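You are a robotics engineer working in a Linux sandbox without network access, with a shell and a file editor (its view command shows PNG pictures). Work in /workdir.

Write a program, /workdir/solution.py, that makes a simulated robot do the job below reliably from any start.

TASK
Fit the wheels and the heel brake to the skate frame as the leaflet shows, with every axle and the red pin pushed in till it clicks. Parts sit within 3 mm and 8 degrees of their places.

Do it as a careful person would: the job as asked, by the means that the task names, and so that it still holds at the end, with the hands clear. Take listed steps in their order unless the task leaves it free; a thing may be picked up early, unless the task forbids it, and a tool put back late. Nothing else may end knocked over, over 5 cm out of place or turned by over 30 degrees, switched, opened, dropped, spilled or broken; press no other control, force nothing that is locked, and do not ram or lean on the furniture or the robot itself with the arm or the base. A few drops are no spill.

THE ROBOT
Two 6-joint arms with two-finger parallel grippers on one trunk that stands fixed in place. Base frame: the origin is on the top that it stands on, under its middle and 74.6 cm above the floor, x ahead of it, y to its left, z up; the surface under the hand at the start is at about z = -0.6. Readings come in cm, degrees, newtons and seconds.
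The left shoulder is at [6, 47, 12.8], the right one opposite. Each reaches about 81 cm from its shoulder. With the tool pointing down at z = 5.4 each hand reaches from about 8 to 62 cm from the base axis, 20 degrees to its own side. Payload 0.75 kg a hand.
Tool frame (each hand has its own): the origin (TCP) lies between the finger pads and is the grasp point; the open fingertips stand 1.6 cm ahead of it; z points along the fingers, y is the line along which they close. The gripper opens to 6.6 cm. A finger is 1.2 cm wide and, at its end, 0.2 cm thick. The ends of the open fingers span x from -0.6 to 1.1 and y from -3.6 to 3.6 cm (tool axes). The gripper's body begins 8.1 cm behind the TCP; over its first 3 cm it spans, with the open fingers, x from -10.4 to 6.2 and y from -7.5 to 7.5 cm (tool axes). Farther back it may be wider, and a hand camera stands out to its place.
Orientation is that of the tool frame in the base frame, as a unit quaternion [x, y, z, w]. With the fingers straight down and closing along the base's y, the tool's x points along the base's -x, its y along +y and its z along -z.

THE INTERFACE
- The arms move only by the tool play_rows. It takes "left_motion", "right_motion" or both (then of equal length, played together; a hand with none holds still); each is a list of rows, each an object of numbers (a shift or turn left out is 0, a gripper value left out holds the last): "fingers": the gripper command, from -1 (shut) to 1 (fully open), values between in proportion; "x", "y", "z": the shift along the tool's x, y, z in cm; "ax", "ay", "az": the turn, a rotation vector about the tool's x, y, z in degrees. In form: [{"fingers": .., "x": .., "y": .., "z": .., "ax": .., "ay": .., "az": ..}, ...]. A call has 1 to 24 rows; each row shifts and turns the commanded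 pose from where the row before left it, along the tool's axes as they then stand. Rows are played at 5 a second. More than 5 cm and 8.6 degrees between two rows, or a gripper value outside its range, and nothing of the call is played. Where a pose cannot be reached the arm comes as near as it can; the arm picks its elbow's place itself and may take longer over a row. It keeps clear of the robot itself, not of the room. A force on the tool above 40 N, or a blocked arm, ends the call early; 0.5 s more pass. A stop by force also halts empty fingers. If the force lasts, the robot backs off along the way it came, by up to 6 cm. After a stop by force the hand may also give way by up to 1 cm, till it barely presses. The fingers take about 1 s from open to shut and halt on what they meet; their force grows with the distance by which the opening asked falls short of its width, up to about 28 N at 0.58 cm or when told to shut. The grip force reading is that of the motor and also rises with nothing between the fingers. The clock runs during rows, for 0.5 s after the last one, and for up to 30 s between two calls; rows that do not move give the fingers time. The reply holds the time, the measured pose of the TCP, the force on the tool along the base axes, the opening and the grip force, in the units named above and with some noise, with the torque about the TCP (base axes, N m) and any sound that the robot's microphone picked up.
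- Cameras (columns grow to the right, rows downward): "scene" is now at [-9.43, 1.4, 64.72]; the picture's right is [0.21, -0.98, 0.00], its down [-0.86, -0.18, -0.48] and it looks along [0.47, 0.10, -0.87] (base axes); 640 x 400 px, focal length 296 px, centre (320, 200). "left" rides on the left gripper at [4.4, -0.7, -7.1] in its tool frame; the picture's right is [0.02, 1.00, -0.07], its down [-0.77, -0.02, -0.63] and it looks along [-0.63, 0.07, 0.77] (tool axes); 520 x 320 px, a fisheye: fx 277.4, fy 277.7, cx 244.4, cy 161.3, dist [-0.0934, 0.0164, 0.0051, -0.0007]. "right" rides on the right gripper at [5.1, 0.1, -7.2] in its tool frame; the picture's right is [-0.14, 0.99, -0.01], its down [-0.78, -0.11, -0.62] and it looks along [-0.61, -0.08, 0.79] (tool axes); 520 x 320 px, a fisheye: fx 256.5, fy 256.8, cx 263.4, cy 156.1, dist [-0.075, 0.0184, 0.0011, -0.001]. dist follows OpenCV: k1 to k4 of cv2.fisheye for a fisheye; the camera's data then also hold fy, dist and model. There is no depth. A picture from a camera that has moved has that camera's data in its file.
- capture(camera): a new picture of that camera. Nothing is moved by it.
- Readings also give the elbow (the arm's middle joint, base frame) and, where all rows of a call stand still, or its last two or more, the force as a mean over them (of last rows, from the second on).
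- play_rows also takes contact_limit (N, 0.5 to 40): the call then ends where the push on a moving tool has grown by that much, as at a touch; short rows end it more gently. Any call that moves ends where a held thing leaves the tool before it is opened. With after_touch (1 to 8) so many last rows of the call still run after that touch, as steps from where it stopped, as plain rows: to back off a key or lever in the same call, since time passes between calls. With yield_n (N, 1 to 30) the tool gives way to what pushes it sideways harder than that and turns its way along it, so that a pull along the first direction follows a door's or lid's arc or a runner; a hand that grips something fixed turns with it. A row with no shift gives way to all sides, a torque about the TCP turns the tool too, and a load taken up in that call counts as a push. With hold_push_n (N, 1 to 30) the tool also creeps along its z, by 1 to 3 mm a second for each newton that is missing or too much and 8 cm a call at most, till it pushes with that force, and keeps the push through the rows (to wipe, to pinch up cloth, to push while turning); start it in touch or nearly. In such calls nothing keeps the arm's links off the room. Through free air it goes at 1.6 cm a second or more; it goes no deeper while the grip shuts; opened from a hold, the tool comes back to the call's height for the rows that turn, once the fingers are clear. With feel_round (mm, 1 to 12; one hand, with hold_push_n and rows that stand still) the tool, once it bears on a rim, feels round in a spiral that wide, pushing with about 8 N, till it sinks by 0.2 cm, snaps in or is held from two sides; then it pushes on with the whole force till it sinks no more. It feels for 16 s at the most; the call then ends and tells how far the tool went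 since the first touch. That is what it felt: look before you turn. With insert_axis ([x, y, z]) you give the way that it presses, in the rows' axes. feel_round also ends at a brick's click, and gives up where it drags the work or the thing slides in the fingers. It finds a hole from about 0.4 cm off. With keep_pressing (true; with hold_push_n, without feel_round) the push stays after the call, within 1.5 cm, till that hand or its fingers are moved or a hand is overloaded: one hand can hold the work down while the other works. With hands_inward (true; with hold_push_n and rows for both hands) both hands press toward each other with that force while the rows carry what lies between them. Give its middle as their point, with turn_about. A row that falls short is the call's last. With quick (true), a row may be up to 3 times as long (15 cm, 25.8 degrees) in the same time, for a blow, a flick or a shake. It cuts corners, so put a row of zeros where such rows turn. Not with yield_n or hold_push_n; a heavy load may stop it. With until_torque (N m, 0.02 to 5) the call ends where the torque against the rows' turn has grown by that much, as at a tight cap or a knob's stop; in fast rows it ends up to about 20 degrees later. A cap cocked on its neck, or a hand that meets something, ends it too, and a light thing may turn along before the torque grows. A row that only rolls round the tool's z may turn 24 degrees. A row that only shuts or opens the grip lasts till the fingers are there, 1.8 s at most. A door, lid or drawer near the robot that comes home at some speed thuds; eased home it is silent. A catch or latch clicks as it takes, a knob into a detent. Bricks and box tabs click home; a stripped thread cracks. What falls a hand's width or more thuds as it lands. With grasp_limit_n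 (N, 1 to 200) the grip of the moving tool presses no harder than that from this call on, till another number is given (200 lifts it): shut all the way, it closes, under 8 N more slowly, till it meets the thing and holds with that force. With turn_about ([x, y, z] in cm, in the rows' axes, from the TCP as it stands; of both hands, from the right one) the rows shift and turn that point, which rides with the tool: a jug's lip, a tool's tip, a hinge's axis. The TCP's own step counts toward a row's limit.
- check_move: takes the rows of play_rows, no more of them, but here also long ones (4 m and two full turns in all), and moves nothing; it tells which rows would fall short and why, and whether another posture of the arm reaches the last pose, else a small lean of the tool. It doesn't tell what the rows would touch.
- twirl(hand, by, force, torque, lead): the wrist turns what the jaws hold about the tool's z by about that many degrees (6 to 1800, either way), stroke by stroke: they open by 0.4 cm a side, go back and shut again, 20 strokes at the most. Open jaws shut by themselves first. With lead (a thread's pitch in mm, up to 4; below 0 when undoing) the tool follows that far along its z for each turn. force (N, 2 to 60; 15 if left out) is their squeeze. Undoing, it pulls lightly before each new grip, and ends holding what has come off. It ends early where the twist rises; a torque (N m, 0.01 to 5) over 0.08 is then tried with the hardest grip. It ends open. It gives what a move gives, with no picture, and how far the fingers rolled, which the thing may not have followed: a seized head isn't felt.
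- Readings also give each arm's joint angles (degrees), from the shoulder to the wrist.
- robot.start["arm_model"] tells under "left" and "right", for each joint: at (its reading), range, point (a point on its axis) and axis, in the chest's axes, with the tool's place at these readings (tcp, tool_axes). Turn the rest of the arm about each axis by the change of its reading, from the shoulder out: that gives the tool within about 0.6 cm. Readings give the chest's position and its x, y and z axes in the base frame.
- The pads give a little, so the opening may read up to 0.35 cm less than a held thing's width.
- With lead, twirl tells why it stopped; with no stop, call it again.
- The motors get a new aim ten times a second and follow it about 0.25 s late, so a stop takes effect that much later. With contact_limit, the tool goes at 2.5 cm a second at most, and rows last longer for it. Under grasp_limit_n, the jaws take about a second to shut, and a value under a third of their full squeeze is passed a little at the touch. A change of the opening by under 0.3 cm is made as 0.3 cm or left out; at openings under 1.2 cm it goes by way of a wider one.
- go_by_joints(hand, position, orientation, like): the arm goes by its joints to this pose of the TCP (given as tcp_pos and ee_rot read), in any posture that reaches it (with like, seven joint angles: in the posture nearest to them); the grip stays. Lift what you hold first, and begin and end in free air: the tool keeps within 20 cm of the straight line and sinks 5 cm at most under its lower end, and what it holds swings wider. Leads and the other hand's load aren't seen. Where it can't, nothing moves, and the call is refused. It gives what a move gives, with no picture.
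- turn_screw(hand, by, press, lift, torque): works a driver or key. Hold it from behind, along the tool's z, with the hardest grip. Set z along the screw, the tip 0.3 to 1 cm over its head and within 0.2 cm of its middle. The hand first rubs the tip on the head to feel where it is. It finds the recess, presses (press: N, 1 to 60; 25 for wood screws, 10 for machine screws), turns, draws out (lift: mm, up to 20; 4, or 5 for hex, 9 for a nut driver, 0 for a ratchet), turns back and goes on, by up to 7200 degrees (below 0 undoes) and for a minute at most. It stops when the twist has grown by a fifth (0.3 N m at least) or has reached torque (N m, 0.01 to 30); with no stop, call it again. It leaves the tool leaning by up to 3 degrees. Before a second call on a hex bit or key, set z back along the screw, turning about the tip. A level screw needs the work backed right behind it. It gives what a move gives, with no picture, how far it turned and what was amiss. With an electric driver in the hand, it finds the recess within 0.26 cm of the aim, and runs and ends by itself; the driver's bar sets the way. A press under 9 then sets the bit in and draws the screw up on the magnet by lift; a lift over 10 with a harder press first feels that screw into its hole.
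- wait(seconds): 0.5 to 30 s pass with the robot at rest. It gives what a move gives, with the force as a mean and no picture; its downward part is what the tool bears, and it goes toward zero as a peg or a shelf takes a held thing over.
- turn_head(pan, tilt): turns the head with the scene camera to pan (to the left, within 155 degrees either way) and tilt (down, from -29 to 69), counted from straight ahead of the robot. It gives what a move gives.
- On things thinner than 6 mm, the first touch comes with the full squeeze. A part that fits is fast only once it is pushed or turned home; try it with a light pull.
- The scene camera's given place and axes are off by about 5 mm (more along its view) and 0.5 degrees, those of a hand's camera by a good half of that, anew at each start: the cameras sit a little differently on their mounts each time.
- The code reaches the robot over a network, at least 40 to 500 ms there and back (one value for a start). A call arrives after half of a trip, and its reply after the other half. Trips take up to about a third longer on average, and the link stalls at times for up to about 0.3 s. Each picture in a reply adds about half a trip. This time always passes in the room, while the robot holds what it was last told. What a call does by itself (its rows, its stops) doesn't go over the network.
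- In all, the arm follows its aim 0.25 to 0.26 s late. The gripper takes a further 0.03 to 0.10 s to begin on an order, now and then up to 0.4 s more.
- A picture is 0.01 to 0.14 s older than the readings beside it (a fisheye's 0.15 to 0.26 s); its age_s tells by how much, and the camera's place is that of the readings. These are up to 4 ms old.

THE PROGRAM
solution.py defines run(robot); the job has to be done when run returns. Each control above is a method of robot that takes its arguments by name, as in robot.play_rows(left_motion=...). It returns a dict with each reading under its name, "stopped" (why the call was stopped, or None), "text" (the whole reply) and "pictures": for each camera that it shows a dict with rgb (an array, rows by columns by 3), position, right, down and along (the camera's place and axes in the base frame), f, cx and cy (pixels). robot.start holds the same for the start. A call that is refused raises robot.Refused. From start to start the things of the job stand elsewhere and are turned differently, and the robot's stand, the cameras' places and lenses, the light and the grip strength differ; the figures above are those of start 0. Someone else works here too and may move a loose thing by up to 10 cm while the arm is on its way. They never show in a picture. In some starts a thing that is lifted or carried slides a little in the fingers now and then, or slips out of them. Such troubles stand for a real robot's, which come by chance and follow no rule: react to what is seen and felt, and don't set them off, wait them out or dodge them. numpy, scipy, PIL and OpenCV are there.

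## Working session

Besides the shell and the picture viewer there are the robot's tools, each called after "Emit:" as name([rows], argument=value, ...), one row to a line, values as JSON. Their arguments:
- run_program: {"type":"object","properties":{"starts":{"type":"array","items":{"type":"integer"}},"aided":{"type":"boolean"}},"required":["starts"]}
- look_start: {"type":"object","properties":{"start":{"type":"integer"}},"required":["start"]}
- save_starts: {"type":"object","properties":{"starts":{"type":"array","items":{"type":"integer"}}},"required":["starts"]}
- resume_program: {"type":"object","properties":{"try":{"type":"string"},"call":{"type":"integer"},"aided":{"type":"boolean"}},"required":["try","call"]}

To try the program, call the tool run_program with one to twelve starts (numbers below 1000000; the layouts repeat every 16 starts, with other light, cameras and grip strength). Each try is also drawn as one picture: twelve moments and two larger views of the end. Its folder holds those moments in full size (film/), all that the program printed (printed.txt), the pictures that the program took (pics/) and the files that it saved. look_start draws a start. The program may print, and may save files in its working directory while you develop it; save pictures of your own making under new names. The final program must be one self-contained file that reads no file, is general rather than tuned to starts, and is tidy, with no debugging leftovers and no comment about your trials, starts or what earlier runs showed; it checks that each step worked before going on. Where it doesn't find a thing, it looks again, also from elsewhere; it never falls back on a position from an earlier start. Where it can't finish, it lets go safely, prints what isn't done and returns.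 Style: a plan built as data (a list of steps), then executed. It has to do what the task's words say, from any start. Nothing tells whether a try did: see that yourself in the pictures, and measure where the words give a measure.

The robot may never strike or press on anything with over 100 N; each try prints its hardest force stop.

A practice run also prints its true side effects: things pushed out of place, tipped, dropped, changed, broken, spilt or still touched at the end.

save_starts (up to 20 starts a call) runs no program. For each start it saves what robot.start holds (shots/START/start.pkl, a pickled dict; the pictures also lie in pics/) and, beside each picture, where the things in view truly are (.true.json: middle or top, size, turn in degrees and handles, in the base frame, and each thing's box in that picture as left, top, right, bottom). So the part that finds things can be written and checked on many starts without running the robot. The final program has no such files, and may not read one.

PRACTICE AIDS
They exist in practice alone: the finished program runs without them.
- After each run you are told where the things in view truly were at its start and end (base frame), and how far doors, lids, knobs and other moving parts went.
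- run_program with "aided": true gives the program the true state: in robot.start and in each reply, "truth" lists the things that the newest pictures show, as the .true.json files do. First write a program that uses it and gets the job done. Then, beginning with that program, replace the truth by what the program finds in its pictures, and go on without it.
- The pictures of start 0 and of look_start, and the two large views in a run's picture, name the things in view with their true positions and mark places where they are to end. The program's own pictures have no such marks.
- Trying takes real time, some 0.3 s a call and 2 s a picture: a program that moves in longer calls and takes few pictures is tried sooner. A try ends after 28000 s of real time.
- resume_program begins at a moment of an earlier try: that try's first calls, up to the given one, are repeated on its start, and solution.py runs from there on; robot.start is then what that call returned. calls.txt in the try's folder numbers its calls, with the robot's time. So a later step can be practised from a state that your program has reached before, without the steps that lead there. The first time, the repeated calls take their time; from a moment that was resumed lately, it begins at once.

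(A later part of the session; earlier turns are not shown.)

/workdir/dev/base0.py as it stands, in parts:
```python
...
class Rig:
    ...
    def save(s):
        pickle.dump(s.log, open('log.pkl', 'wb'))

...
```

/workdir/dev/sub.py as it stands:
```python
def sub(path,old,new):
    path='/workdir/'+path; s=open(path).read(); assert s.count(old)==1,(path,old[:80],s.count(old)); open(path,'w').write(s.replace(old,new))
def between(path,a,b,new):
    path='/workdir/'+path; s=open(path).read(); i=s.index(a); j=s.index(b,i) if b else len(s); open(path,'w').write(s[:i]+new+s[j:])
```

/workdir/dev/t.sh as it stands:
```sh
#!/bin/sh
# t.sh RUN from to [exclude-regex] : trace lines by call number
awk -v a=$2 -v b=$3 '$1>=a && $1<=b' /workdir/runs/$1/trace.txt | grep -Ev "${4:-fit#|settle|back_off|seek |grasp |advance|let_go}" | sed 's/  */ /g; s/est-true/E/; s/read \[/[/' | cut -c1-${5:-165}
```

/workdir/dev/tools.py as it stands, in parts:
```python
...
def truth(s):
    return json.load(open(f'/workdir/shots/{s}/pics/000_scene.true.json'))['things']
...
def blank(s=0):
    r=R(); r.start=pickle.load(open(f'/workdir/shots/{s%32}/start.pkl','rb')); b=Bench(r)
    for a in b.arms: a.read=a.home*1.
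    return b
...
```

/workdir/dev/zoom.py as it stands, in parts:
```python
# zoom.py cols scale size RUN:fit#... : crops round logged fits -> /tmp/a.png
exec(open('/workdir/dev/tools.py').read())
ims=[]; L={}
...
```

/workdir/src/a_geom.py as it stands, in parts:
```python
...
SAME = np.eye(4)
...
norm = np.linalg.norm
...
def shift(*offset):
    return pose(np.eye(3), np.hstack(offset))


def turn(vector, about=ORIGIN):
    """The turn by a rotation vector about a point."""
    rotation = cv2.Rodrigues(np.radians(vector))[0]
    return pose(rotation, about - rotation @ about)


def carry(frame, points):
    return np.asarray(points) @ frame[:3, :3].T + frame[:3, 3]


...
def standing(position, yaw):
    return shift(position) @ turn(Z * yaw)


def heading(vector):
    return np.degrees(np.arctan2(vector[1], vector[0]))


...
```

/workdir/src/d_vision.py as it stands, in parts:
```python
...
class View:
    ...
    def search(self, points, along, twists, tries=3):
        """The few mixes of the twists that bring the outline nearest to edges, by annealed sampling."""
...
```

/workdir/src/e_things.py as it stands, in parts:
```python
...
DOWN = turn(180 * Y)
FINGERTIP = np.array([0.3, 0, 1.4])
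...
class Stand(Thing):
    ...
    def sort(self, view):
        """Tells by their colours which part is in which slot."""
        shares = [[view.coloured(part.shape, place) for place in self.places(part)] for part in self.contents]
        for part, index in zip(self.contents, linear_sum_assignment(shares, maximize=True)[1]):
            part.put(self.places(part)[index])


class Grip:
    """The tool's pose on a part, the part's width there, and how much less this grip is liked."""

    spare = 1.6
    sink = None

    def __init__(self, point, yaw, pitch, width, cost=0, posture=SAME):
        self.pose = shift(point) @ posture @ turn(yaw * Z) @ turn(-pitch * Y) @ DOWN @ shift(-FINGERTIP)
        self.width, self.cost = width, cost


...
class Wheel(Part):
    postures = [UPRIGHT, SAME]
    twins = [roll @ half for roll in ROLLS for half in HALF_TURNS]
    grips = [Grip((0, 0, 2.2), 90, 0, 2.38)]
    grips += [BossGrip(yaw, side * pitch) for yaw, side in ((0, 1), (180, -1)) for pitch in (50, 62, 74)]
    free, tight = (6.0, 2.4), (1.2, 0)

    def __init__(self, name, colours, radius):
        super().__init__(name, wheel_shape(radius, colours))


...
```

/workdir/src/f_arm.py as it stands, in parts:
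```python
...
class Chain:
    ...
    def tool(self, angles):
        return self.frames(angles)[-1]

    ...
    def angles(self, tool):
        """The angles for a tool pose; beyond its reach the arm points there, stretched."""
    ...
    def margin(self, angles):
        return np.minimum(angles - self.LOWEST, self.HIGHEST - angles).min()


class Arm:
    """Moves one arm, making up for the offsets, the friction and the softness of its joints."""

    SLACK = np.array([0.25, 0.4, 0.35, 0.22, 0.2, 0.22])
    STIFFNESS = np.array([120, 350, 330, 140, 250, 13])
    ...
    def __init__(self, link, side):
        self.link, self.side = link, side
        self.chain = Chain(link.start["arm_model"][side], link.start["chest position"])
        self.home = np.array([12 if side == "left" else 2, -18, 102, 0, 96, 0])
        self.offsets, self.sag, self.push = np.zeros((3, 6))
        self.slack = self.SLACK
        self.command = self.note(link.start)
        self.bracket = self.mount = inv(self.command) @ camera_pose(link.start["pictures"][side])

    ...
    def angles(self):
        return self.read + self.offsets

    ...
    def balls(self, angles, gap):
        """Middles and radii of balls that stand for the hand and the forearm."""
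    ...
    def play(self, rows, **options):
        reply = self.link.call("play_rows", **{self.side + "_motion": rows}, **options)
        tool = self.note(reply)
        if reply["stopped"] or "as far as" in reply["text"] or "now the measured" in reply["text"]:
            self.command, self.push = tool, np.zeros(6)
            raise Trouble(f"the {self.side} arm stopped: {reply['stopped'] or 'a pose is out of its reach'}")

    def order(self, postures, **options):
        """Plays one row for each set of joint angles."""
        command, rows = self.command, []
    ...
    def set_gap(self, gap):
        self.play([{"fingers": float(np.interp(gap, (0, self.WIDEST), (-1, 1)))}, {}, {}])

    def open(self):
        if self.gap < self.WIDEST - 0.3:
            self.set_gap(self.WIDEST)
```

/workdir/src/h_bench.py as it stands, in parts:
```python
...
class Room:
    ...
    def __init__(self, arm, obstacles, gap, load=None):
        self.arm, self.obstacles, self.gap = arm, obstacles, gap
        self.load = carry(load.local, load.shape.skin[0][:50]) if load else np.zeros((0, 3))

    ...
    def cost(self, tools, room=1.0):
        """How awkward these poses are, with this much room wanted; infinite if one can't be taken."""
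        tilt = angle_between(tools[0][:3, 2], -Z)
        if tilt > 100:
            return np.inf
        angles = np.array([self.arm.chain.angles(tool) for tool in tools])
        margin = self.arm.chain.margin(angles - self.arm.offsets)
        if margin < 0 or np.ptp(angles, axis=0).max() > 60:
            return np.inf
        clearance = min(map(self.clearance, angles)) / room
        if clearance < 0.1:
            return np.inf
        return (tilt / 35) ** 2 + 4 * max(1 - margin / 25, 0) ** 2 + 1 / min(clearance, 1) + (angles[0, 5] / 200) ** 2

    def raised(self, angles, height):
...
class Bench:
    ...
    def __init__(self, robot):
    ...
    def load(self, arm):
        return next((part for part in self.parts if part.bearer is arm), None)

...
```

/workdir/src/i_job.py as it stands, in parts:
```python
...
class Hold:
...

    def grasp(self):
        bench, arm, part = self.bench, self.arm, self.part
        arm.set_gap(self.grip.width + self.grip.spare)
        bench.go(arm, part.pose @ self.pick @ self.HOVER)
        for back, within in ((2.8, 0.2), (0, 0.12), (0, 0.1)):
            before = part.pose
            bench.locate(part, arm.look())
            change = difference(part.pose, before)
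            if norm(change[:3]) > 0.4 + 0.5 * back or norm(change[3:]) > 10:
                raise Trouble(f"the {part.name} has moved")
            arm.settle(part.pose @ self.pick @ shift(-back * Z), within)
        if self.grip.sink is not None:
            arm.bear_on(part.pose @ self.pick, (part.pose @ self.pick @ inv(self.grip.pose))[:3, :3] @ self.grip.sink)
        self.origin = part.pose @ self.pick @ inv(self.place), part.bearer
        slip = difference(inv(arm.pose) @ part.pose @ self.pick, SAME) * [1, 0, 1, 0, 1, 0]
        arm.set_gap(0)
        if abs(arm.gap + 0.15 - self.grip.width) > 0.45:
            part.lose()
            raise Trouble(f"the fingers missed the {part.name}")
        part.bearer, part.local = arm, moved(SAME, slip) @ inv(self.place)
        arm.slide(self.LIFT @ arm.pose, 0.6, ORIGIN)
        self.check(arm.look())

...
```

```bash
cd /workdir && cat dev/tools.py | head -70; python - <<'E'
import pickle,collections,re
P=pickle.load(open('runs/021_start11/probe.pkl','rb'))
c=collections.Counter(re.sub(r'[-\d.]+','#',t)[:260] for s,g,q,t in P)
for k,v in c.most_common(12): print(v,repr(k))
E
```

```text
import json,pickle,glob,sys,os,time
for f in sorted(glob.glob('/workdir/src/*.py')): exec(compile(open(f).read(),f,'exec'))
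np.set_printoptions(precision=2,suppress=True,linewidth=170)
def loadpic(path):
    j=json.load(open(path[:-4]+'.json')); j['rgb']=cv2.imread(path)[...,::-1]; return j
def draw(v,items,screen=Shape(),sc=2,edges=False,label='',crop=None):
    im=cv2.resize((255*(v.rgb[...,::-1]/255)**.75).astype(np.uint8),None,fx=sc,fy=sc,interpolation=cv2.INTER_CUBIC)
    if edges:
        for p in (v.edges+.5)*sc: im[min(int(p[1]),im.shape[0]-1),min(int(p[0]),im.shape[1]-1)]=(255,255,0)
    for s in items:
        P,A=v.outline(s,screen)
        if not len(P): continue
        _,miss,tr=v.match(P,A)
        for p,m,t in zip((v.project(P)+.5)*sc,miss,tr):
            cv2.circle(im,(int(p[0]),int(p[1])),1 if sc>=2 else 0,(0,255,0) if abs(m)<1.2 and t>.3 else (0,0,255),-1)
    if crop is not None:
        c,w,h=crop; im=cv2.getRectSubPix(im,(int(w*sc),int(h*sc)),tuple(float(round(x*sc))+.5 for x in c))
    if v.fisheye is not None: im=np.ascontiguousarray(im[::-1,::-1])
    cv2.putText(im,label,(4,14),0,.5,(0,255,255),1)
    return im
def sheet(ims,cols,out='/tmp/a.png'):
    h=max(i.shape[0] for i in ims); w=max(i.shape[1] for i in ims)
    M=np.zeros(((len(ims)+cols-1)//cols*h,cols*w,3),np.uint8)
    for k,i in enumerate(ims): M[k//cols*h:k//cols*h+i.shape[0],k%cols*w:k%cols*w+i.shape[1]]=i
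    cv2.imwrite(out,M)
def measure(build,par,obs,fixed=(),its=6,sig=.3,tols=None):
    """bundle adjustment of a shape's dimensions. obs: list of [view, pose, twists, screen]"""
    names=[k for k in par if k not in fixed]; par=dict(par); p0=dict(par); mixes=[np.zeros(len(o[2])) for o in obs]
    for it in range(its):
        tol=(tols or [2,1.5,1.2,1,.8,.8,.8,.8,.8,.8])[it]
        S=build(**par); tree=cKDTree(S.samples[:,0]); D=[]
        key=lambda s:np.c_[s.samples[:,0],.3*s.samples[:,1]]
        for k in names:
            S2=build(**{**par,k:par[k]+.004}); d,i=cKDTree(key(S2)).query(key(S)); dd=(S2.samples[i,0]-S.samples[:,0])
            t=S.samples[:,2]; n=S.samples[:,1]; dd-=t*(dd*t).sum(1)[:,None]; c=~t.any(1); dd[c]=n[c]*(dd[c]*n[c]).sum(1)[:,None]
            dd/=.004; dd[norm(dd,axis=1)>4]=0; D.append(dd)
        D=np.array(D); Hs=np.eye(len(names))/sig**2; g=np.array([p0[k]-par[k] for k in names])/sig**2; keep=[]; sh=[]
        for o,mix in zip(obs,mixes):
            v,T,tw,scr=o[:4]; P,A=v.outline(S.at(T),scr,2.0); i=tree.query(carry(inv(T),P))[1]
            ac,miss,tr=v.match(P,A); w=.3*tr/(1+(miss/tol/1.5)**2)**2; sh.append((np.minimum(1.5*tr,1)*np.exp(-.5*(miss/1.1)**2)).mean())
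            Jp=((v.project(P+.01*D[:,i]@T[:3,:3].T)-v.project(P))/.01*ac).sum(2); Jx=(v.flow(P,tw)*ac).sum(2)
            Hx=inv((Jx*w)@Jx.T+np.eye(len(tw))); B=(Jp*w)@Jx.T; gx=(Jx*w)@miss-mix
            Hs+=(Jp*w)@Jp.T-B@Hx@B.T; g+=(Jp*w)@miss-B@Hx@gx; keep.append((Hx,B,gx,P.mean(0)))
        d=np.linalg.solve(Hs,g)
        for k,x in zip(names,d): par[k]+=x
        for o,mix,(Hx,B,gx,m) in zip(obs,mixes,keep):
            dx=Hx@(gx-B.T@d); mix+=dx; s,w=np.split(dx@o[2],2); o[1]=shift(s+np.cross(w,m))@turn(np.degrees(w),m)@o[1]
    sd=dict(zip(names,np.sqrt(np.diag(inv(Hs)))))
    print('share',np.mean(sh).round(3)); print(', '.join('%s=%.3f'%(k,par[k])+('(%.2f)'%sd[k] if sd.get(k,0)>.015 else '') for k in par))
    return par
def rpose(r,h): return pose(Rotation.from_quat(r[h+'_ee_rot']).as_matrix(),r[h+'_tcp_pos'])
def shots(path):
    L=pickle.load(open(path,'rb')); last=None
    for i,e in enumerate(L):
        if 'left_tcp_pos' in e[2]: last=e[2]
        for h,p in e[2]['pictures'].items(): yield i,h,p,last
def cview(o):
    v=View(o['pic']); v.pose=o['cam']; return v
def truth(s):
    return json.load(open(f'/workdir/shots/{s}/pics/000_scene.true.json'))['things']
PAL={PALE:(220,220,220),GREEN:(60,120,60),WOOD:(70,120,160),ORANGE:(0,128,255),GOLD:(0,255,255),RED:(0,0,255),BLUE:(255,80,0),DARK:(30,30,30)}
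def paint(v):
    o=np.zeros(v.rgb.shape,np.uint8)
    for k,c in PAL.items(): o[v.colours==k]=c
    return o[::-1,::-1].copy() if v.fisheye is not None else o
def mk(t): return Shape(t[0],[Solid(*s) for s in t[1]])
def parked(s,k=1):
    if s in (3,7,9): return pickle.load(open(f'/workdir/runs/007_start{s}/scene.pkl','rb'))['pictures']['scene']
    return pickle.load(open(f'/workdir/dev/scene{s}.pkl','rb'))[k]
def fitlog(d):
302 'every row is in reach'
128 "left hand would fall short: row # (row #: the arm would meet the robot's body; short by # cm and # degrees; no clear posture reaches the last pose from here)"
55 "right hand would fall short: row # (row #: the arm would meet the robot's body; short by # cm and # degrees; no clear posture reaches the last pose from here)"
47 "left hand would fall short: row # (row #: the arm would meet the robot's body; short by # cm and # degrees; no clear posture reaches the last pose from here; it does with the tool turned by [#, #, #] degrees about the base axes)"
28 "right hand would fall short: row # (row #: the arm would meet the robot's body; short by # cm and # degrees; no clear posture reaches the last pose from here; it does with the tool turned by [#, #, #] degrees about the base axes)"
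17 'left hand would fall short: row # (row #: joint # at its end (# is at the shoulder); short by # cm and # degrees; another posture of the arm reaches the last pose)'
13 "left hand would fall short: row # (row #: the arm would meet the robot's body; short by # cm and # degrees; another posture of the arm reaches the last pose)"
12 'right hand would fall short: row # (row #: joint # at its end (# is at the shoulder); short by # cm and # degrees; another posture of the arm reaches the last pose)'
7 'left hand would fall short: row # (row #: joint # at its end (# is at the shoulder); short by # cm and # degrees; no clear posture reaches the last pose from here)'
4 "right hand would fall short: row # (row #: the arm would meet the robot's body; short by # cm and # degrees; another posture of the arm reaches the last pose)"
3 'left hand would fall short: row # (row #: joint # at its end (# is at the shoulder); short by # cm and # degrees; no clear posture reaches the last pose from here; it does with the tool turned by [#, #, #] degrees about the base axes)'
3 'right hand would fall short: row # (row #: joint # at its end (# is at the shoulder); short by # cm and # degrees; no clear posture reaches the last pose from here; it does with the tool turned by [#, #, #] degrees about the base axes)'
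```

```bash
cd /workdir && sed -n 70,120p dev/tools.py; cat > /tmp/p.py <<'E'
exec(open('/workdir/dev/tools.py').read())
import re
P=pickle.load(open('runs/021_start11/probe.pkl','rb'))
b=blank(11)
rows=[]
for s,g,q,t in P:
    arm=b.arms[s=='right']
    T=arm.chain.tool(q); sh=arm.chain.shoulder
    m,r=arm.balls(q,g)
    d=norm((m-sh)[:,:2],axis=1)-r
    k=0 if t.startswith('every') else (1 if 'body' in t else 2)
    short=float(re.search(r'short by ([\d.]+)',t).group(1)) if k else 0
    rows.append((k,norm((T[:3,3]-sh)[:2]),T[2,3],d[:48].min(),d[48:53].min(),d[53],d[54:56].min(),d[56],heading(T[:3,3]-sh),short,*q,s=='right'))
R=np.array(rows); np.save('/tmp/R.npy',R)
print(b.arms[0].chain.shoulder, b.arms[0].chain.upper,b.arms[0].chain.fore,b.arms[0].chain.hand)
import collections
print([t for s,g,q,t in P if 'joint' in t][:3]); print(R[R[:,0]==2][:12,10:16])
im=np.full((900,1500,3),255,np.uint8)
def plot(i,x,y,xr,yr,lab):
    ox,oy=i%3*500,i//3*450
    for a,c,k in zip(x,y,R[:,0]):
        cv2.circle(im,(int(ox+30+(a-xr[0])/(xr[1]-xr[0])*450),int(oy+420-(c-yr[0])/(yr[1]-yr[0])*400)),3,[(0,160,0),(0,0,255),(255,0,0)][int(k)],-1)
    cv2.putText(im,lab+str(xr)+str(yr),(ox+30,oy+14),0,.45,(0,0,0)); cv2.rectangle(im,(ox+30,oy+20),(ox+480,oy+420),(0,0,0))
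plot(0,R[:,1],R[:,2],(5,20),(0,20),'r,z')
plot(1,R[:,3:8].min(1),R[:,2],(-5,20),(0,20),'dmin,z')
plot(2,R[:,3:8].min(1),R[:,8],(-5,20),(-120,120),'dmin,az')
plot(3,R[:,12],R[:,14],(90,160),(10,130),'elbow,bend')
plot(4,R[:,15],R[:,14],(-180,180),(10,130),'roll,bend')
plot(5,R[:,15],R[:,1],(-180,180),(5,20),'roll,r')
cv2.imwrite('/tmp/a.png',im)
E
python /tmp/p.py
```

```text
def fitlog(d):
    F=pickle.load(open(d+'/fits.pkl','rb')); P=sorted(glob.glob(d+'/pics/*.png'),key=lambda p:int(os.path.basename(p).split('_')[0])); P=[p for p in P if '/000_' not in p]
    for f in F: f['path']=P[f['pic']-1]
    return F
def fview(f):
    v=View(loadpic(f['path'])); v.pose=f['cam']; return v
class R: pass
def blank(s=0):
    r=R(); r.start=pickle.load(open(f'/workdir/shots/{s%32}/start.pkl','rb')); b=Bench(r)
    for a in b.arms: a.read=a.home*1.
    return b
def world(f):
    """the bench as it was at a logged sighting"""
    b=blank(); W=f['world']
    if W[0][0] is not None:
        b.calibration=Calibration(b.arms,W[0][0])
        for t,(p,k) in zip(b.things,W):
            if p is not None: t.put(p,b.things[k] if k>=0 else b.calibration)
            elif k<0: t.bearer=None
    for a,(q,g,m) in zip(b.arms,f['arms']): a.read,a.gap,a.mount=q,g,m
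    t=b.things[f['index']]; t.fallen=f['fallen']; return b,t
[ 6.   47.01 12.81] 30.587383019800825 29.998008267216676 19.983428134331703
['left hand would fall short: row 1 (row 1: joint 6 at its end (1 is at the shoulder); short by 5.5 cm and 31.0 degrees; another posture of the arm reaches the last pose)', 'left hand would fall short: row 1 (row 1: joint 6 at its end (1 is at the shoulder); short by 9.1 cm and 41.0 degrees; no clear posture reaches the last pose from here; it does with the tool turned by [14.0, -5.0, -2.0] degrees about the base axes)', 'left hand would fall short: row 1 (row 1: joint 6 at its end (1 is at the shoulder); short by 4.7 cm and 43.0 degrees; another posture of the arm reaches the last pose)']
[[  74.85   -7.93  133.19   -8.88   60.51 -141.99]
 [ -80.63  -16.98  138.67   -4.04   67.27  123.15]
 [ -31.6   -16.72  131.93    5.45   83.42  137.5 ]
 [ -74.98  -11.06  142.25   -7.12   50.44  122.77]
 [  48.54   13.95  132.43   -2.24   68.89 -145.68]
 [ -57.92  -44.22  142.52  -10.04   74.27  112.81]
 [ -32.86  -18.86  143.1    11.01   47.57  129.06]
 [ 115.29    6.18  144.4   -27.16   73.7   -90.45]
 [ -46.65  -27.26  125.52   -6.17   80.81  126.04]
 [-104.59  -38.48  137.74   28.88   71.33  100.13]
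 [ -55.78   -4.64  141.48   17.92   66.15  116.12]
 [  81.84  -40.46  151.16  -23.73   93.5  -134.04]]
```

View /tmp/a.png

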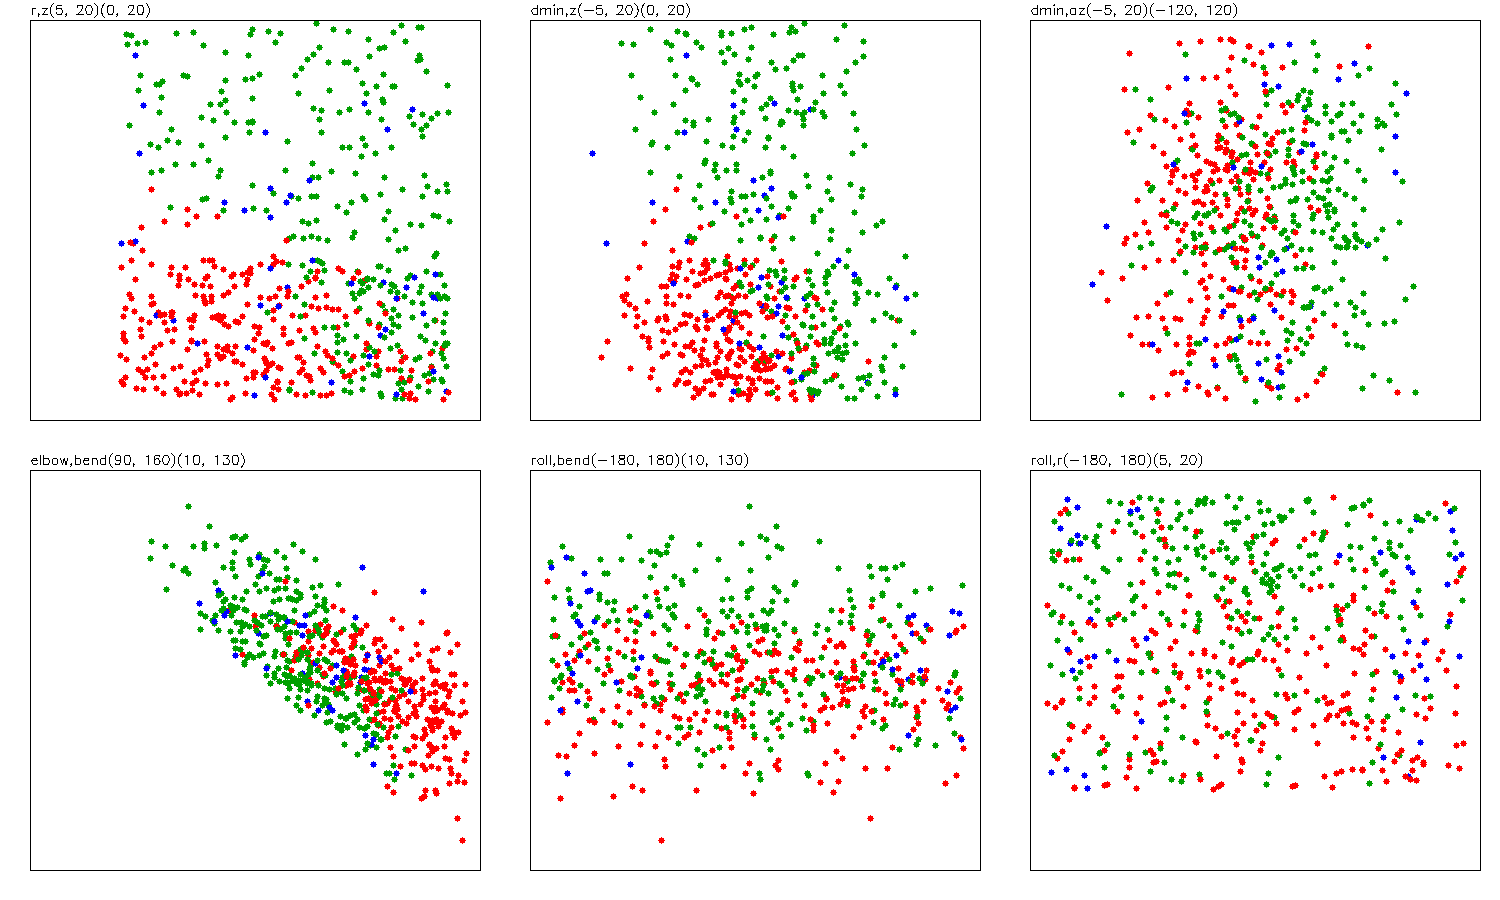

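```bash
cd /workdir && cat > /tmp/p.py <<'E'
exec(open('/workdir/dev/tools.py').read())
R=np.load('/tmp/R.npy'); R=R[R[:,0]<2]
im=np.full((900,1500,3),255,np.uint8)
def plot(i,x,y,xr,yr,lab,K):
    ox,oy=i%3*500,i//3*450
    for a,c,k in zip(x,y,K):
        cv2.circle(im,(int(ox+30+(a-xr[0])/(xr[1]-xr[0])*400),int(oy+420-(c-yr[0])/(yr[1]-yr[0])*400)),3,[(0,160,0),(0,0,255),(255,0,0)][int(k)],-1)
    cv2.putText(im,lab+str(xr)+str(yr),(ox+30,oy+14),0,.45,(0,0,0)); cv2.rectangle(im,(ox+30,oy+20),(ox+430,oy+420),(0,0,0))
for j,s in enumerate((0,1)):
  for i,(a,b) in enumerate(((0,3.5),(3.5,7),(7,11))):
    r=R[(R[:,-1]==s)&(R[:,2]>a)&(R[:,2]<=b)]
    plot(3*j+i,r[:,1]*np.cos(np.radians(r[:,8])),r[:,1]*np.sin(np.radians(r[:,8])),(-20,20),(-20,20),'side %d z %s'%(s,(a,b)),r[:,0])
cv2.imwrite('/tmp/a.png',im)
E
python /tmp/p.py
```

```text
(no output)
```

View /tmp/a.png

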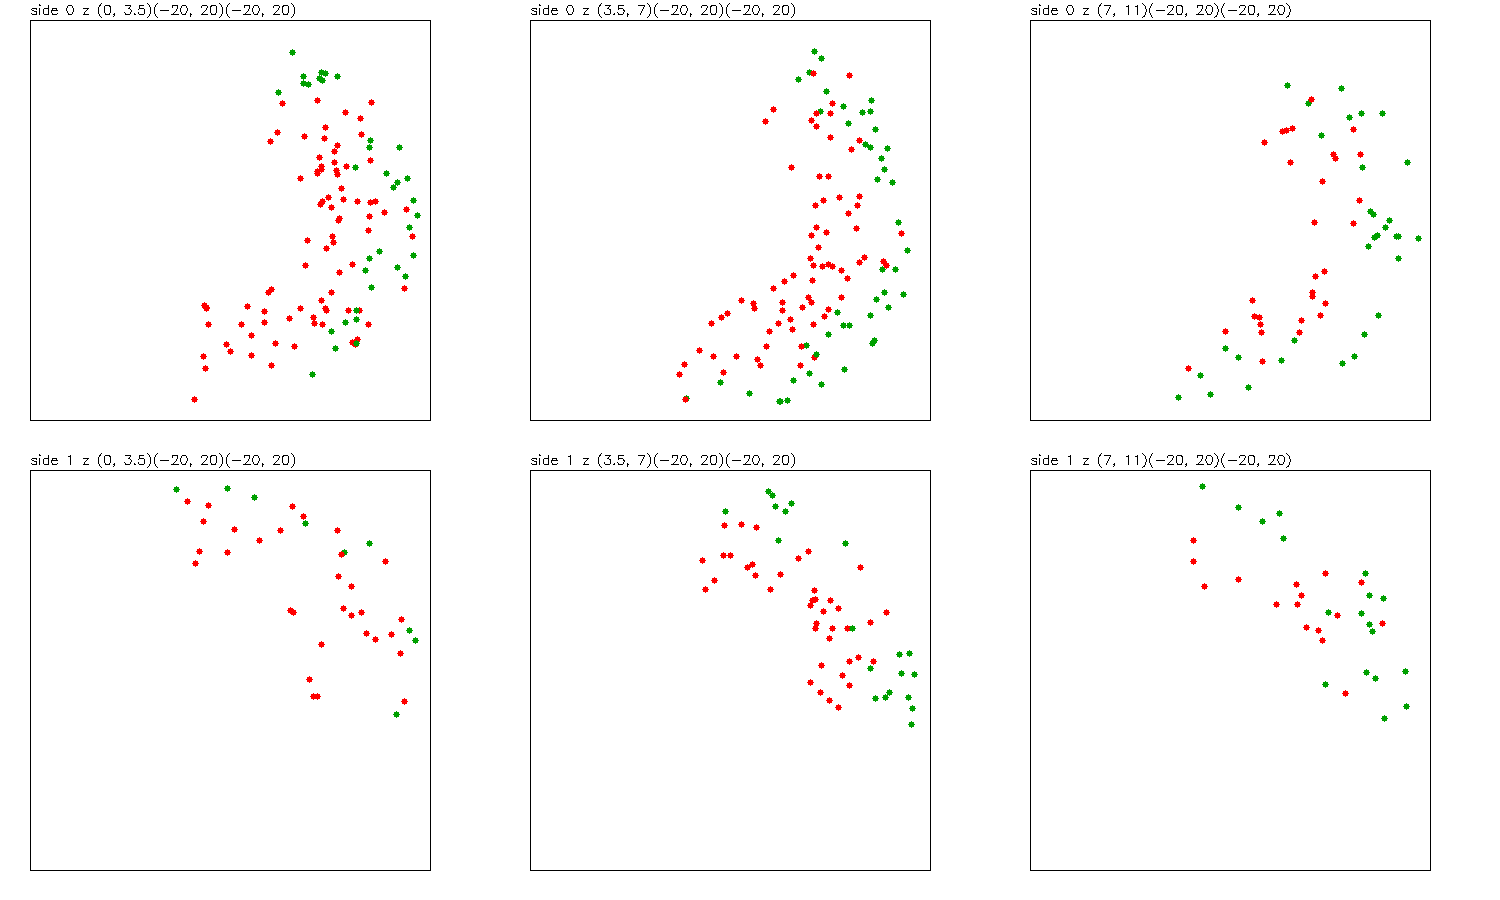

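```bash
cd /workdir && cat > /tmp/p.py <<'E'
exec(open('/workdir/dev/tools.py').read())
from scipy.optimize import minimize
R=np.load('/tmp/R.npy'); R=R[R[:,0]<2]; b=blank(11)
T=np.array([shift(-b.arms[0].chain.shoulder*[1,1,0])@b.arms[0].chain.tool(r[10:16]) for r in R]); y=1-2*R[:,0]
def dist(p,n):
    zc,rc=p[:2]; out=[]
    for k in range(n):
        c=p[2+4*k:5+4*k]; r=p[5+4*k]
        for s in (1,-1):
            w=T[:,:3,:3]@(c*[1,s,1])+T[:,:3,3]
            out.append(np.hypot(np.maximum(norm(w[:,:2],axis=1)-rc,0),np.maximum(w[:,2]-zc,0))-r)
    return np.min(out,0)
rnd=np.random.default_rng(0)
for n in (1,2,3):
    res=[]
    for t in range(14):
        p=np.r_[rnd.uniform(2,8),rnd.uniform(0,8),np.hstack([[rnd.normal(0,4),rnd.uniform(0,5),rnd.uniform(-12,0),rnd.uniform(6,12)] for _ in range(n)])]
        r=minimize(lambda p:np.logaddexp(0,-y*dist(p,n)/.3).clip(0,6).sum()+0*np.sum(p**2),minimize(lambda p:np.logaddexp(0,-y*dist(p,n)/.6).sum(),p,method='Powell').x,method='Powell')
        res.append((r.fun,r.x))
    f,p=min(res,key=lambda e:e[0]); d=dist(p,n); print(n,f,p,(y*d<0).sum(),len(y))
    bad=y*d<-.3
    if n==3: print(np.c_[d,R[:,[0,1,2,8,9]],R[:,10:]][bad])
E
timeout 560 python /tmp/p.py
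```

```text
Traceback (most recent call last):
  File "/tmp/p.py", line 3, in <module>
    R=np.load('/tmp/R.npy'); R=R[R[:,0]<2]; b=blank(11)
                                              ~~~~~^^^^
  File "<string>", line 78, in blank
TypeError: 'numpy.ndarray' object is not callable
```

```bash
cd /workdir && sed -i 's/^R=np.load(.\/tmp\/R.npy.); R=R\[R\[:,0\]<2\]; b=blank(11)/b=blank(11); R=np.load("\/tmp\/R.npy"); R=R[R[:,0]<2]/' /tmp/p.py && timeout 560 python /tmp/p.py
```

```text
1 108.13621534630774 [ 2.92  1.97 -0.13  1.25 -4.37 14.3 ] 42 577
2 72.87638078315841 [ 5.25  6.34  0.2  -1.46 -1.44  7.76 -0.01  2.58 -8.71 10.05] 30 577
3 66.22649378469146 [  4.82   5.65  -0.24   2.31 -10.08  11.6   -0.17   0.78  -1.26   8.67   3.7    4.95  -0.65   4.48] 24 577
[[   1.5     1.     15.41    7.43 -105.59    5.5   -97.2    -7.47  131.26   -6.76   73.03  -77.28    0.  ]
 [   1.05    1.     14.9     5.63  -77.99    8.5   -37.2     6.4   135.72  -29.99   77.     65.1     0.  ]
 [  -0.56    0.     17.48    6.19  -83.65    0.    -28.93    9.99  141.7   -47.22   76.63 -135.38    0.  ]
 [  -0.6     0.     15.45    4.02  -42.96    0.    -18.7    -2.64  137.78  -20.74   63.8    -8.54    0.  ]
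 [  -0.61    0.     15.55    4.76   29.06    0.     -9.03    5.5   136.35   30.24   72.44   -7.3     0.  ]
 [   4.17    1.     18.51    4.95 -103.8    11.   -115.15   10.25  123.02   10.9    74.71 -151.4     0.  ]
 [  -0.57    0.     13.64    1.46   22.84    0.     28.73    9.27  133.74   -4.43   65.2  -139.61    0.  ]
 [   0.36    1.     15.28    5.53  -92.43    6.9   -65.7    -1.91  135.09  -21.37   70.7    79.07    0.  ]
 [   1.43    1.     17.4     2.93  104.08   11.6    98.32    1.53  133.3     5.84   59.21   39.35    1.  ]
 [  -0.37    0.     14.01    5.16    0.73    0.     25.39    5.31  132.12  -17.54   76.22  118.83    1.  ]
 [   0.56    1.     13.55    8.98   45.39    0.7    57.53  -15.78  133.87   -8.44   76.42  -63.72    1.  ]
 [   0.4     1.     16.62    3.43   97.54    7.3    99.1   -18.04  146.53   -1.87   44.05 -150.4     1.  ]
 [  -1.04    0.     12.91    5.36   18.68    0.     14.54  -24.2   145.11    3.09   60.07   -1.95    1.  ]
 [  -0.58    0.      9.69   10.64   -8.66    0.     -4.91  -25.1   135.9    -1.83   84.9   100.73    1.  ]
 [   0.72    1.     14.45    4.59   92.37    8.2    84.54    6.09  129.48    5.87   74.52    3.98    1.  ]]
```

```bash
cd /workdir && cat > /tmp/p.py <<'E'
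exec(open('/workdir/dev/tools.py').read())
from scipy.optimize import minimize
b=blank(11); R=np.load('/tmp/R.npy'); R=R[(R[:,0]<2)&(np.abs(R[:,8])<75)]
T=np.array([shift(-b.arms[0].chain.shoulder*[1,1,0])@b.arms[0].chain.tool(r[10:16]) for r in R]); y=1-2*R[:,0]
def d1(p): return norm(T[:,:3,2]*p[0]+T[:,:3,3]-Z*p[1],axis=1)-p[2]
def d2(p): return np.min([norm(T[:,:3,2]*p[0]+T[:,:3,3]-Z*p[1],axis=1)-p[2]]+[norm(T[:,:3,:3]@(0,s*p[3],p[4])+T[:,:3,3]-Z*p[1],axis=1)-p[5] for s in (1,-1)],0)
for dist,p in ((d1,[-4,3,16]),(d2,[-1.4,4,14,3,-9,16.5])):
    r=minimize(lambda p:np.logaddexp(0,-y*dist(p)/.3).sum(),p,method='Nelder-Mead',options=dict(maxiter=4000)); d=dist(r.x)
    print(r.fun,r.x,(y*d<0).sum(),len(y),np.sort(d[y*d<0]))
E
timeout 560 python /tmp/p.py; grep -n "handiest\|body" runs/020_start11/trace.txt | head -8; dev/t.sh 020_start11 40 75
```

```text
90.1992206629011 [-5.23  2.04 17.39] 33 485 [-1.86 -1.72 -1.29 -1.23 -1.17 -1.15 -0.83 -0.66 -0.41 -0.38 -0.33 -0.22 -0.15 -0.12 -0.11 -0.05  0.04  0.09  0.12  0.14  0.21  0.25  0.25  0.31  0.32  0.38  0.4   0.46
  0.73  0.82  1.11  1.15  1.53]
51.568164676842784 [-1.38  2.1  14.89  2.62 -8.23 16.88] 22 485 [-1.17 -0.82 -0.61 -0.55 -0.31 -0.26 -0.24 -0.19 -0.03 -0.01  0.04  0.08  0.17  0.24  0.28  0.35  0.38  0.43  0.44  0.72  0.74  1.18]
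42:  26   handiest: left [27.  44.1  3. ] tilt pick 0 place 1 width 2.4 to [33.5  4.3  5.7] up [ 0. -0.  1.]
91:  51   handiest: left [25.1 53.   3.4] tilt pick 1 place 1 width 2.4 to [33.  12.   5.7] up [ 0. -0.  1.]
150:  88   handiest: left [20.2 42.8  3.3] tilt pick 11 place 1 width 2.4 to [32.4 19.8  5.7] up [ 0. -0.  1.]
199: 111   handiest: left [18.5 51.7  3.2] tilt pick 30 place 1 width 2.4 to [31.7 27.6  5.7] up [ 0. -0.  1.]
209: 118        !! left hand out of reach, approached as far as the arm can: row 1 (row 1: the arm would meet the robot's body; short by 0.4 cm and 0.0 degrees)
213: 120   handiest: left [18.4 51.8  3.1] tilt pick 29 place 1 width 2.4 to [31.7 27.6  5.7] up [ 0. -0.  1.]
223: 126        !! left hand out of reach, approached as far as the arm can: row 1 (row 1: the arm would meet the robot's body; short by 0.6 cm and 0.0 degrees)
227: 128   handiest: left [18.4 51.8  3.1] tilt pick 29 place 1 width 2.4 to [31.7 27.6  5.7] up [ 0. -0.  1.]
 40 check: at 0.23 0.28 5.73 0.82 0.04 0.69 | hand -0.08 -0.01 0.05 -0.01 0.01 0.15 gap 2.35 E -0.32 -0.01 0.07 yaw -0.1 tilt 90/90
 42 check: at 0.01 0.11 2.34 0.35 -0.23 0.27 | hand -0.09 -0.01 0.06 0.06 0.00 -0.07 gap 2.35 E -0.29 -0.02 0.09 yaw 0.5 tilt 90/89
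 44 slide: miss 0.02 -0.03 0.06 force 0 [-0.18, -0.74, 1.65]
 45 check: at 0.01 -0.06 1.26 -0.05 -0.13 -0.12 | hand -0.09 -0.01 0.07 0.05 0.02 -0.10 gap 2.35 E -0.27 0.01 0.11 yaw 0.1 tilt 90/89
 46 slide: miss 0.00 0.01 0.09 force 0 [0.02, -0.7, 1.83]
 47 check: at 0.01 0.02 0.05 0.04 -0.24 -0.14 | hand -0.08 -0.01 0.12 -0.04 0.07 -0.06 gap 2.35 E -0.27 -0.02 0.09 yaw 0.1 tilt 90/89
 49 slide: miss 0.05 -0.04 -0.76 force 0 [1.74, -2.15, -3.11]
 51 inspect: at 0.01 0.00 0.13 0.05 -0.25 -0.16 E -0.26 -0.04 0.27 yaw 0.1 tilt 90/89
 51 carry_out ======== orange wheel into place 3 t=119 cpu=16
 51 handiest: left [25.1 53. 3.4] tilt pick 1 place 1 width 2.4 to [33. 12. 5.7] up [ 0. -0. 1.]
 54 travel: left q [ 13 -18 124 0 72 -88] at [25.3 51.5 13.4]
 55 locate: orange wheel 25.20 53.11 3.26 E -0.30 0.13 -0.13 yaw 0.5 tilt 90/90
 57 locate: orange wheel 25.15 53.08 3.26 E -0.34 0.11 -0.13 yaw 0.3 tilt 90/90
 60 locate: orange wheel 25.14 53.07 3.29 E -0.36 0.10 -0.11 yaw 0.4 tilt 90/90
 63 set_gap: 0.00 -> 2.35 (28 N)
 64 slide: miss -0.10 -0.02 -0.22 force 0 [0.64, 0.4, -4.87]
 65 check: at -4.80 41.45 1.60 -1.71 0.67 -172.60 | hand -0.08 -0.01 0.09 -0.44 -0.46 0.75 gap 2.35 E -0.41 0.14 -0.13 yaw 0.6 tilt 91/89
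 68 travel: left q [-52 29 69 1 82 32] at [33.4 12.1 15.3]
 69 check: at 0.57 0.24 5.87 0.59 -1.00 0.63 | hand -0.08 -0.00 0.08 -0.65 -0.45 0.76 gap 2.35 E -0.25 -0.06 -0.02 yaw 0.9 tilt 91/89
 71 check: at 0.04 -0.05 2.43 0.34 0.11 -0.05 | hand -0.09 -0.01 0.10 -0.51 -0.48 0.76 gap 2.35 E -0.33 0.00 0.06 yaw 0.2 tilt 90/90
```

```bash
cd /workdir && cat > /tmp/e.py <<'E'
exec(open('/workdir/dev/sub.py').read())
sub('src/f_arm.py','''        return np.minimum(angles - self.LOWEST, self.HIGHEST - angles).min()
''','''        return np.minimum(angles - self.LOWEST, self.HIGHEST - angles).min()

    def standoff(self, angles):
        """How far the hand is from the zone round the arm's own foot, which the robot won't enter."""
        hand = carry(self.tool(angles), [(0, 0, -1.4), (0, -2.6, -8.2), (0, 2.6, -8.2)])
        return (norm(hand - self.shoulder + 10.7 * Z, axis=1) - (14.9, 16.9, 16.9)).min()
''')
E
python /tmp/e.py; cat > /tmp/p.py <<'E'
exec(open('/workdir/dev/tools.py').read())
b=blank(11); arm=b.arms[0]
for s in range(32):
  for t in truth(s):
    for arm in b.arms:
      d=np.array(t['centre'])-arm.chain.shoulder
      if norm(d[:2])<19: print(s,t['name'],arm.side,d[:2],norm(d[:2]).round(1),t['centre'][2],t['yaw'])
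w=b.parts[2]; arm=b.arms[0]
t=[t for t in truth(11) if 'wheel' in t['name'] and 'rack' not in t['name']]; t=min(t,key=lambda t:norm(np.array(t['centre'])-arm.chain.shoulder))
for yaw in (t['yaw']+90,):
  P=standing(t['centre'],yaw)
  for a in range(-70,71,10):
    q=arm.chain.angles(P@turn(a*X)@w.grips[0].pose); print(a,q,arm.chain.standoff(q).round(2))
E
python /tmp/p.py
```

```text
1 red pin right [11.2  11.69] 16.2 1.1 -118.0
3 orange wheel left [14.8   2.39] 15.0 4.4 119.0
3 white wheel left [10.3  10.59] 14.8 4.2 119.0
3 wheel rack left [15.5   8.19] 17.5 1.3 -61.0
4 white wheel left [ 13.3  -12.11] 18.0 4.1 -77.0
6 orange wheel left [14.3   0.89] 14.3 4.3 74.0
8 red pin right [ 8.4  16.29] 18.3 1.0 -78.0
11 orange wheel left [14.7  -4.41] 15.3 3.4 101.0
11 white wheel left [12.9   4.69] 13.7 3.2 101.0
11 wheel rack left [17.1   0.89] 17.1 0.3 -79.0
12 black axle right [15.3   9.99] 18.3 1.2 -73.0
12 red pin right [16.5   6.09] 17.6 1.1 -73.0
14 red pin right [-1.5  17.59] 17.7 1.8 -112.0
17 red pin right [11.2  11.69] 16.2 1.1 -118.0
19 orange wheel left [14.8   2.39] 15.0 4.4 119.0
19 white wheel left [10.3  10.59] 14.8 4.2 119.0
19 wheel rack left [15.5   8.19] 17.5 1.3 -61.0
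20 white wheel left [ 13.3  -12.11] 18.0 4.1 -77.0
22 orange wheel left [14.3   0.89] 14.3 4.3 74.0
24 red pin right [ 8.4  16.29] 18.3 1.0 -78.0
27 orange wheel left [14.7  -4.41] 15.3 3.4 101.0
27 white wheel left [12.9   4.69] 13.7 3.2 101.0
27 wheel rack left [17.1   0.89] 17.1 0.3 -79.0
28 black axle right [15.3   9.99] 18.3 1.2 -73.0
28 red pin right [16.5   6.09] 17.6 1.1 -73.0
30 red pin right [-1.5  17.59] 17.7 1.8 -112.0
-70 [-45.03  29.25 132.66  31.8   85.24  10.03] -1.89
-60 [-42.66  18.82 135.47  31.26  81.49  15.06] -1.63
-50 [-38.93   8.28 137.99  30.28  77.93  21.44] -1.35
-40 [-33.33  -2.07 140.1   28.51  74.38  29.78] -1.06
-30 [-25.16 -11.65 141.68  25.33  70.67  40.93] -0.75
-20 [-13.59 -19.52 142.62  19.78  66.8   55.97] -0.45
-10 [  1.58 -24.39 142.85  11.02  63.62  75.49] -0.16
0 [ 18.74 -25.14 142.35  -0.    62.79  97.74] 0.08
10 [ 34.67 -21.72 141.17 -10.11  64.94 118.31] 0.2
20 [ 47.21 -15.17 139.38 -17.21  68.82 134.31] 0.31
30 [ 56.24  -6.79 137.11 -21.58  73.17 145.88] 0.4
40 [ 62.54   2.46 134.46 -24.17  77.54 154.21] 0.47
50 [ 66.89  12.01 131.57 -25.72  81.91 160.35] 0.52
60 [ 69.83  21.57 128.53 -26.69  86.33 165.02] 0.55
70 [ 71.74  30.96 125.45 -27.34  90.84 168.72] 0.55
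```

```bash
cd /workdir && cat > /tmp/e.py <<'E'
exec(open('/workdir/dev/sub.py').read())
sub('src/f_arm.py','''        self.slack = self.SLACK
''','''        self.slack, self.shyness, self.mishaps = self.SLACK, 0, []
''')
sub('src/f_arm.py','''            self.command, self.push = tool, np.zeros(6)
''','''            self.command, self.push = tool, np.zeros(6)
            if "robot's body" in reply["text"]:
                self.shyness = np.clip(self.chain.standoff(self.read), self.shyness, 1.5) + 0.2
            self.mishaps.append(self.angles)
''')
sub('src/h_bench.py','''        angles = np.array([self.arm.chain.angles(tool) for tool in tools])
        margin = self.arm.chain.margin(angles - self.arm.offsets)
        if margin < 0 or np.ptp(angles, axis=0).max() > 60:
            return np.inf
        clearance = min(map(self.clearance, angles)) / room
        if clearance < 0.1:
            return np.inf
        return (tilt / 35) ** 2 + 4 * max(1 - margin / 25, 0) ** 2 + 1 / min(clearance, 1) + (angles[0, 5] / 200) ** 2
''','''        arm = self.arm
        angles = np.array([arm.chain.angles(tool) for tool in tools])
        margin = arm.chain.margin(angles - arm.offsets)
        if margin < 0 or np.ptp(angles, axis=0).max() > 60:
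            return np.inf
        clearance = min(map(self.clearance, angles)) / room
        standoff = arm.chain.standoff(angles[0] - arm.offsets) - arm.shyness
        if clearance < 0.1 or standoff < -1.5:
            return np.inf
        mishaps = sum(norm(angles - mishap, axis=1).min() < 8 for mishap in arm.mishaps)
        return ((tilt / 35) ** 2 + (angles[0, 5] / 200) ** 2 + 1 / min(clearance, 1) + 2 * mishaps
                + 4 * max(1 - margin / 25, 0) ** 2 + 8 * max(1 - standoff / 1.2, 0) ** 2)
''')
sub('src/i_job.py','''    def grasp(self):
        bench, arm, part = self.bench, self.arm, self.part
        arm.set_gap(self.grip.width + self.grip.spare)
''','''    def straddle(self):
        """Opens the fingers; wider and off centre where the hand can't get right over the part."""
        def cost(aside):
            room = self.bench.room(self.arm, gap + 2 * abs(aside), self.part)
            return room.cost([self.part.pose @ self.pick @ shift(aside * Y)]) + 4 * abs(aside) + bool(aside)

        gap = self.grip.width + self.grip.spare
        aside = min(np.arange(-4, 5) / 4 * self.grip.play, key=cost)
        self.pick = self.pick @ shift(aside * Y)
        self.arm.set_gap(gap + 2 * abs(aside))

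    def grasp(self):
        bench, arm, part = self.bench, self.arm, self.part
        self.straddle()
''')
sub('src/e_things.py','''    def __init__(self, point, yaw, pitch, width, cost=0, posture=SAME):
        self.pose = shift(point) @ posture @ turn(yaw * Z) @ turn(-pitch * Y) @ DOWN @ shift(-FINGERTIP)
        self.width, self.cost = width, cost
''','''    def __init__(self, point, yaw, pitch, width, cost=0, posture=SAME, play=0):
        self.pose = shift(point) @ posture @ turn(yaw * Z) @ turn(-pitch * Y) @ DOWN @ shift(-FINGERTIP)
        self.width, self.cost, self.play = width, cost, play
''')
sub('src/e_things.py','''    """The tool's pose on a part, the part's width there, and how much less this grip is liked."""
''','''    """The tool's pose on a part and the part's width there.

    Its cost tells how much less it is liked, its play how far off centre the fingers may come down.
    """
''')
sub('src/e_things.py','''[Grip((0, 0, 2.2), 90, 0, 2.38)]''','''[Grip((0, 0, 2.2), 90, 0, 2.38, play=1.2)]''')
E
python /tmp/e.py; cat dev/resight.py; grep -n "FORCED\|====" runs/020_start{5,12}/trace.txt
```

```text
# resight.py RUNGLOB [name] : runs the logged sightings again
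exec(open('/workdir/dev/tools.py').read())
for d in sorted(glob.glob('/workdir/runs/'+sys.argv[1])):
    for k,f in enumerate(fitlog(d)):
        if f['who'].startswith('sight') and any(a in f['who'] or a==str(k) for a in sys.argv[2:]):
            b,t=world(f); t0=time.time(); S=b.sightings(t,fview(f)); print(d[-6:],k,f['path'][-9:-4],'%.1fs'%(time.time()-t0),*['%.2f@%s'%(s,carry(p,t.shape.middle).round(1)) for s,p in S],S[0][1][2,:3] if S else '')
runs/020_start5/trace.txt:36:  21  carry_out ======== white wheel into place 4 t=66 cpu=10
runs/020_start5/trace.txt:133:  82  carry_out ======== orange wheel into place 3 t=201 cpu=24
runs/020_start5/trace.txt:154:  95    FORCED DROP row 14 of 38
runs/020_start5/trace.txt:252: 173  carry_out ======== orange wheel into place 2 t=407 cpu=55
runs/020_start5/trace.txt:301: 198  carry_out ======== white wheel into place 1 t=456 cpu=58
runs/020_start5/trace.txt:350: 223  carry_out ======== gold axle through wheel 1 t=506 cpu=61
runs/020_start5/trace.txt:449: 294  carry_out ======== gold axle through wheel 2 t=654 cpu=71
runs/020_start5/trace.txt:528: 349  carry_out ======== gold axle through wheel 3 t=765 cpu=76
runs/020_start5/trace.txt:550: 363    FORCED DROP row 12 of 19
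runs/020_start12/trace.txt:36:  21  carry_out ======== white wheel into place 4 t=62 cpu=9
runs/020_start12/trace.txt:62:  37    FORCED DROP row 5 of 25
runs/020_start12/trace.txt:168: 111  carry_out ======== orange wheel into place 3 t=270 cpu=45
runs/020_start12/trace.txt:227: 144  carry_out ======== orange wheel into place 2 t=328 cpu=50
runs/020_start12/trace.txt:276: 168  carry_out ======== white wheel into place 1 t=372 cpu=53
runs/020_start12/trace.txt:325: 193  carry_out ======== gold axle through wheel 1 t=416 cpu=57
runs/020_start12/trace.txt:352: 214    FORCED DROP row 14 of 19
```

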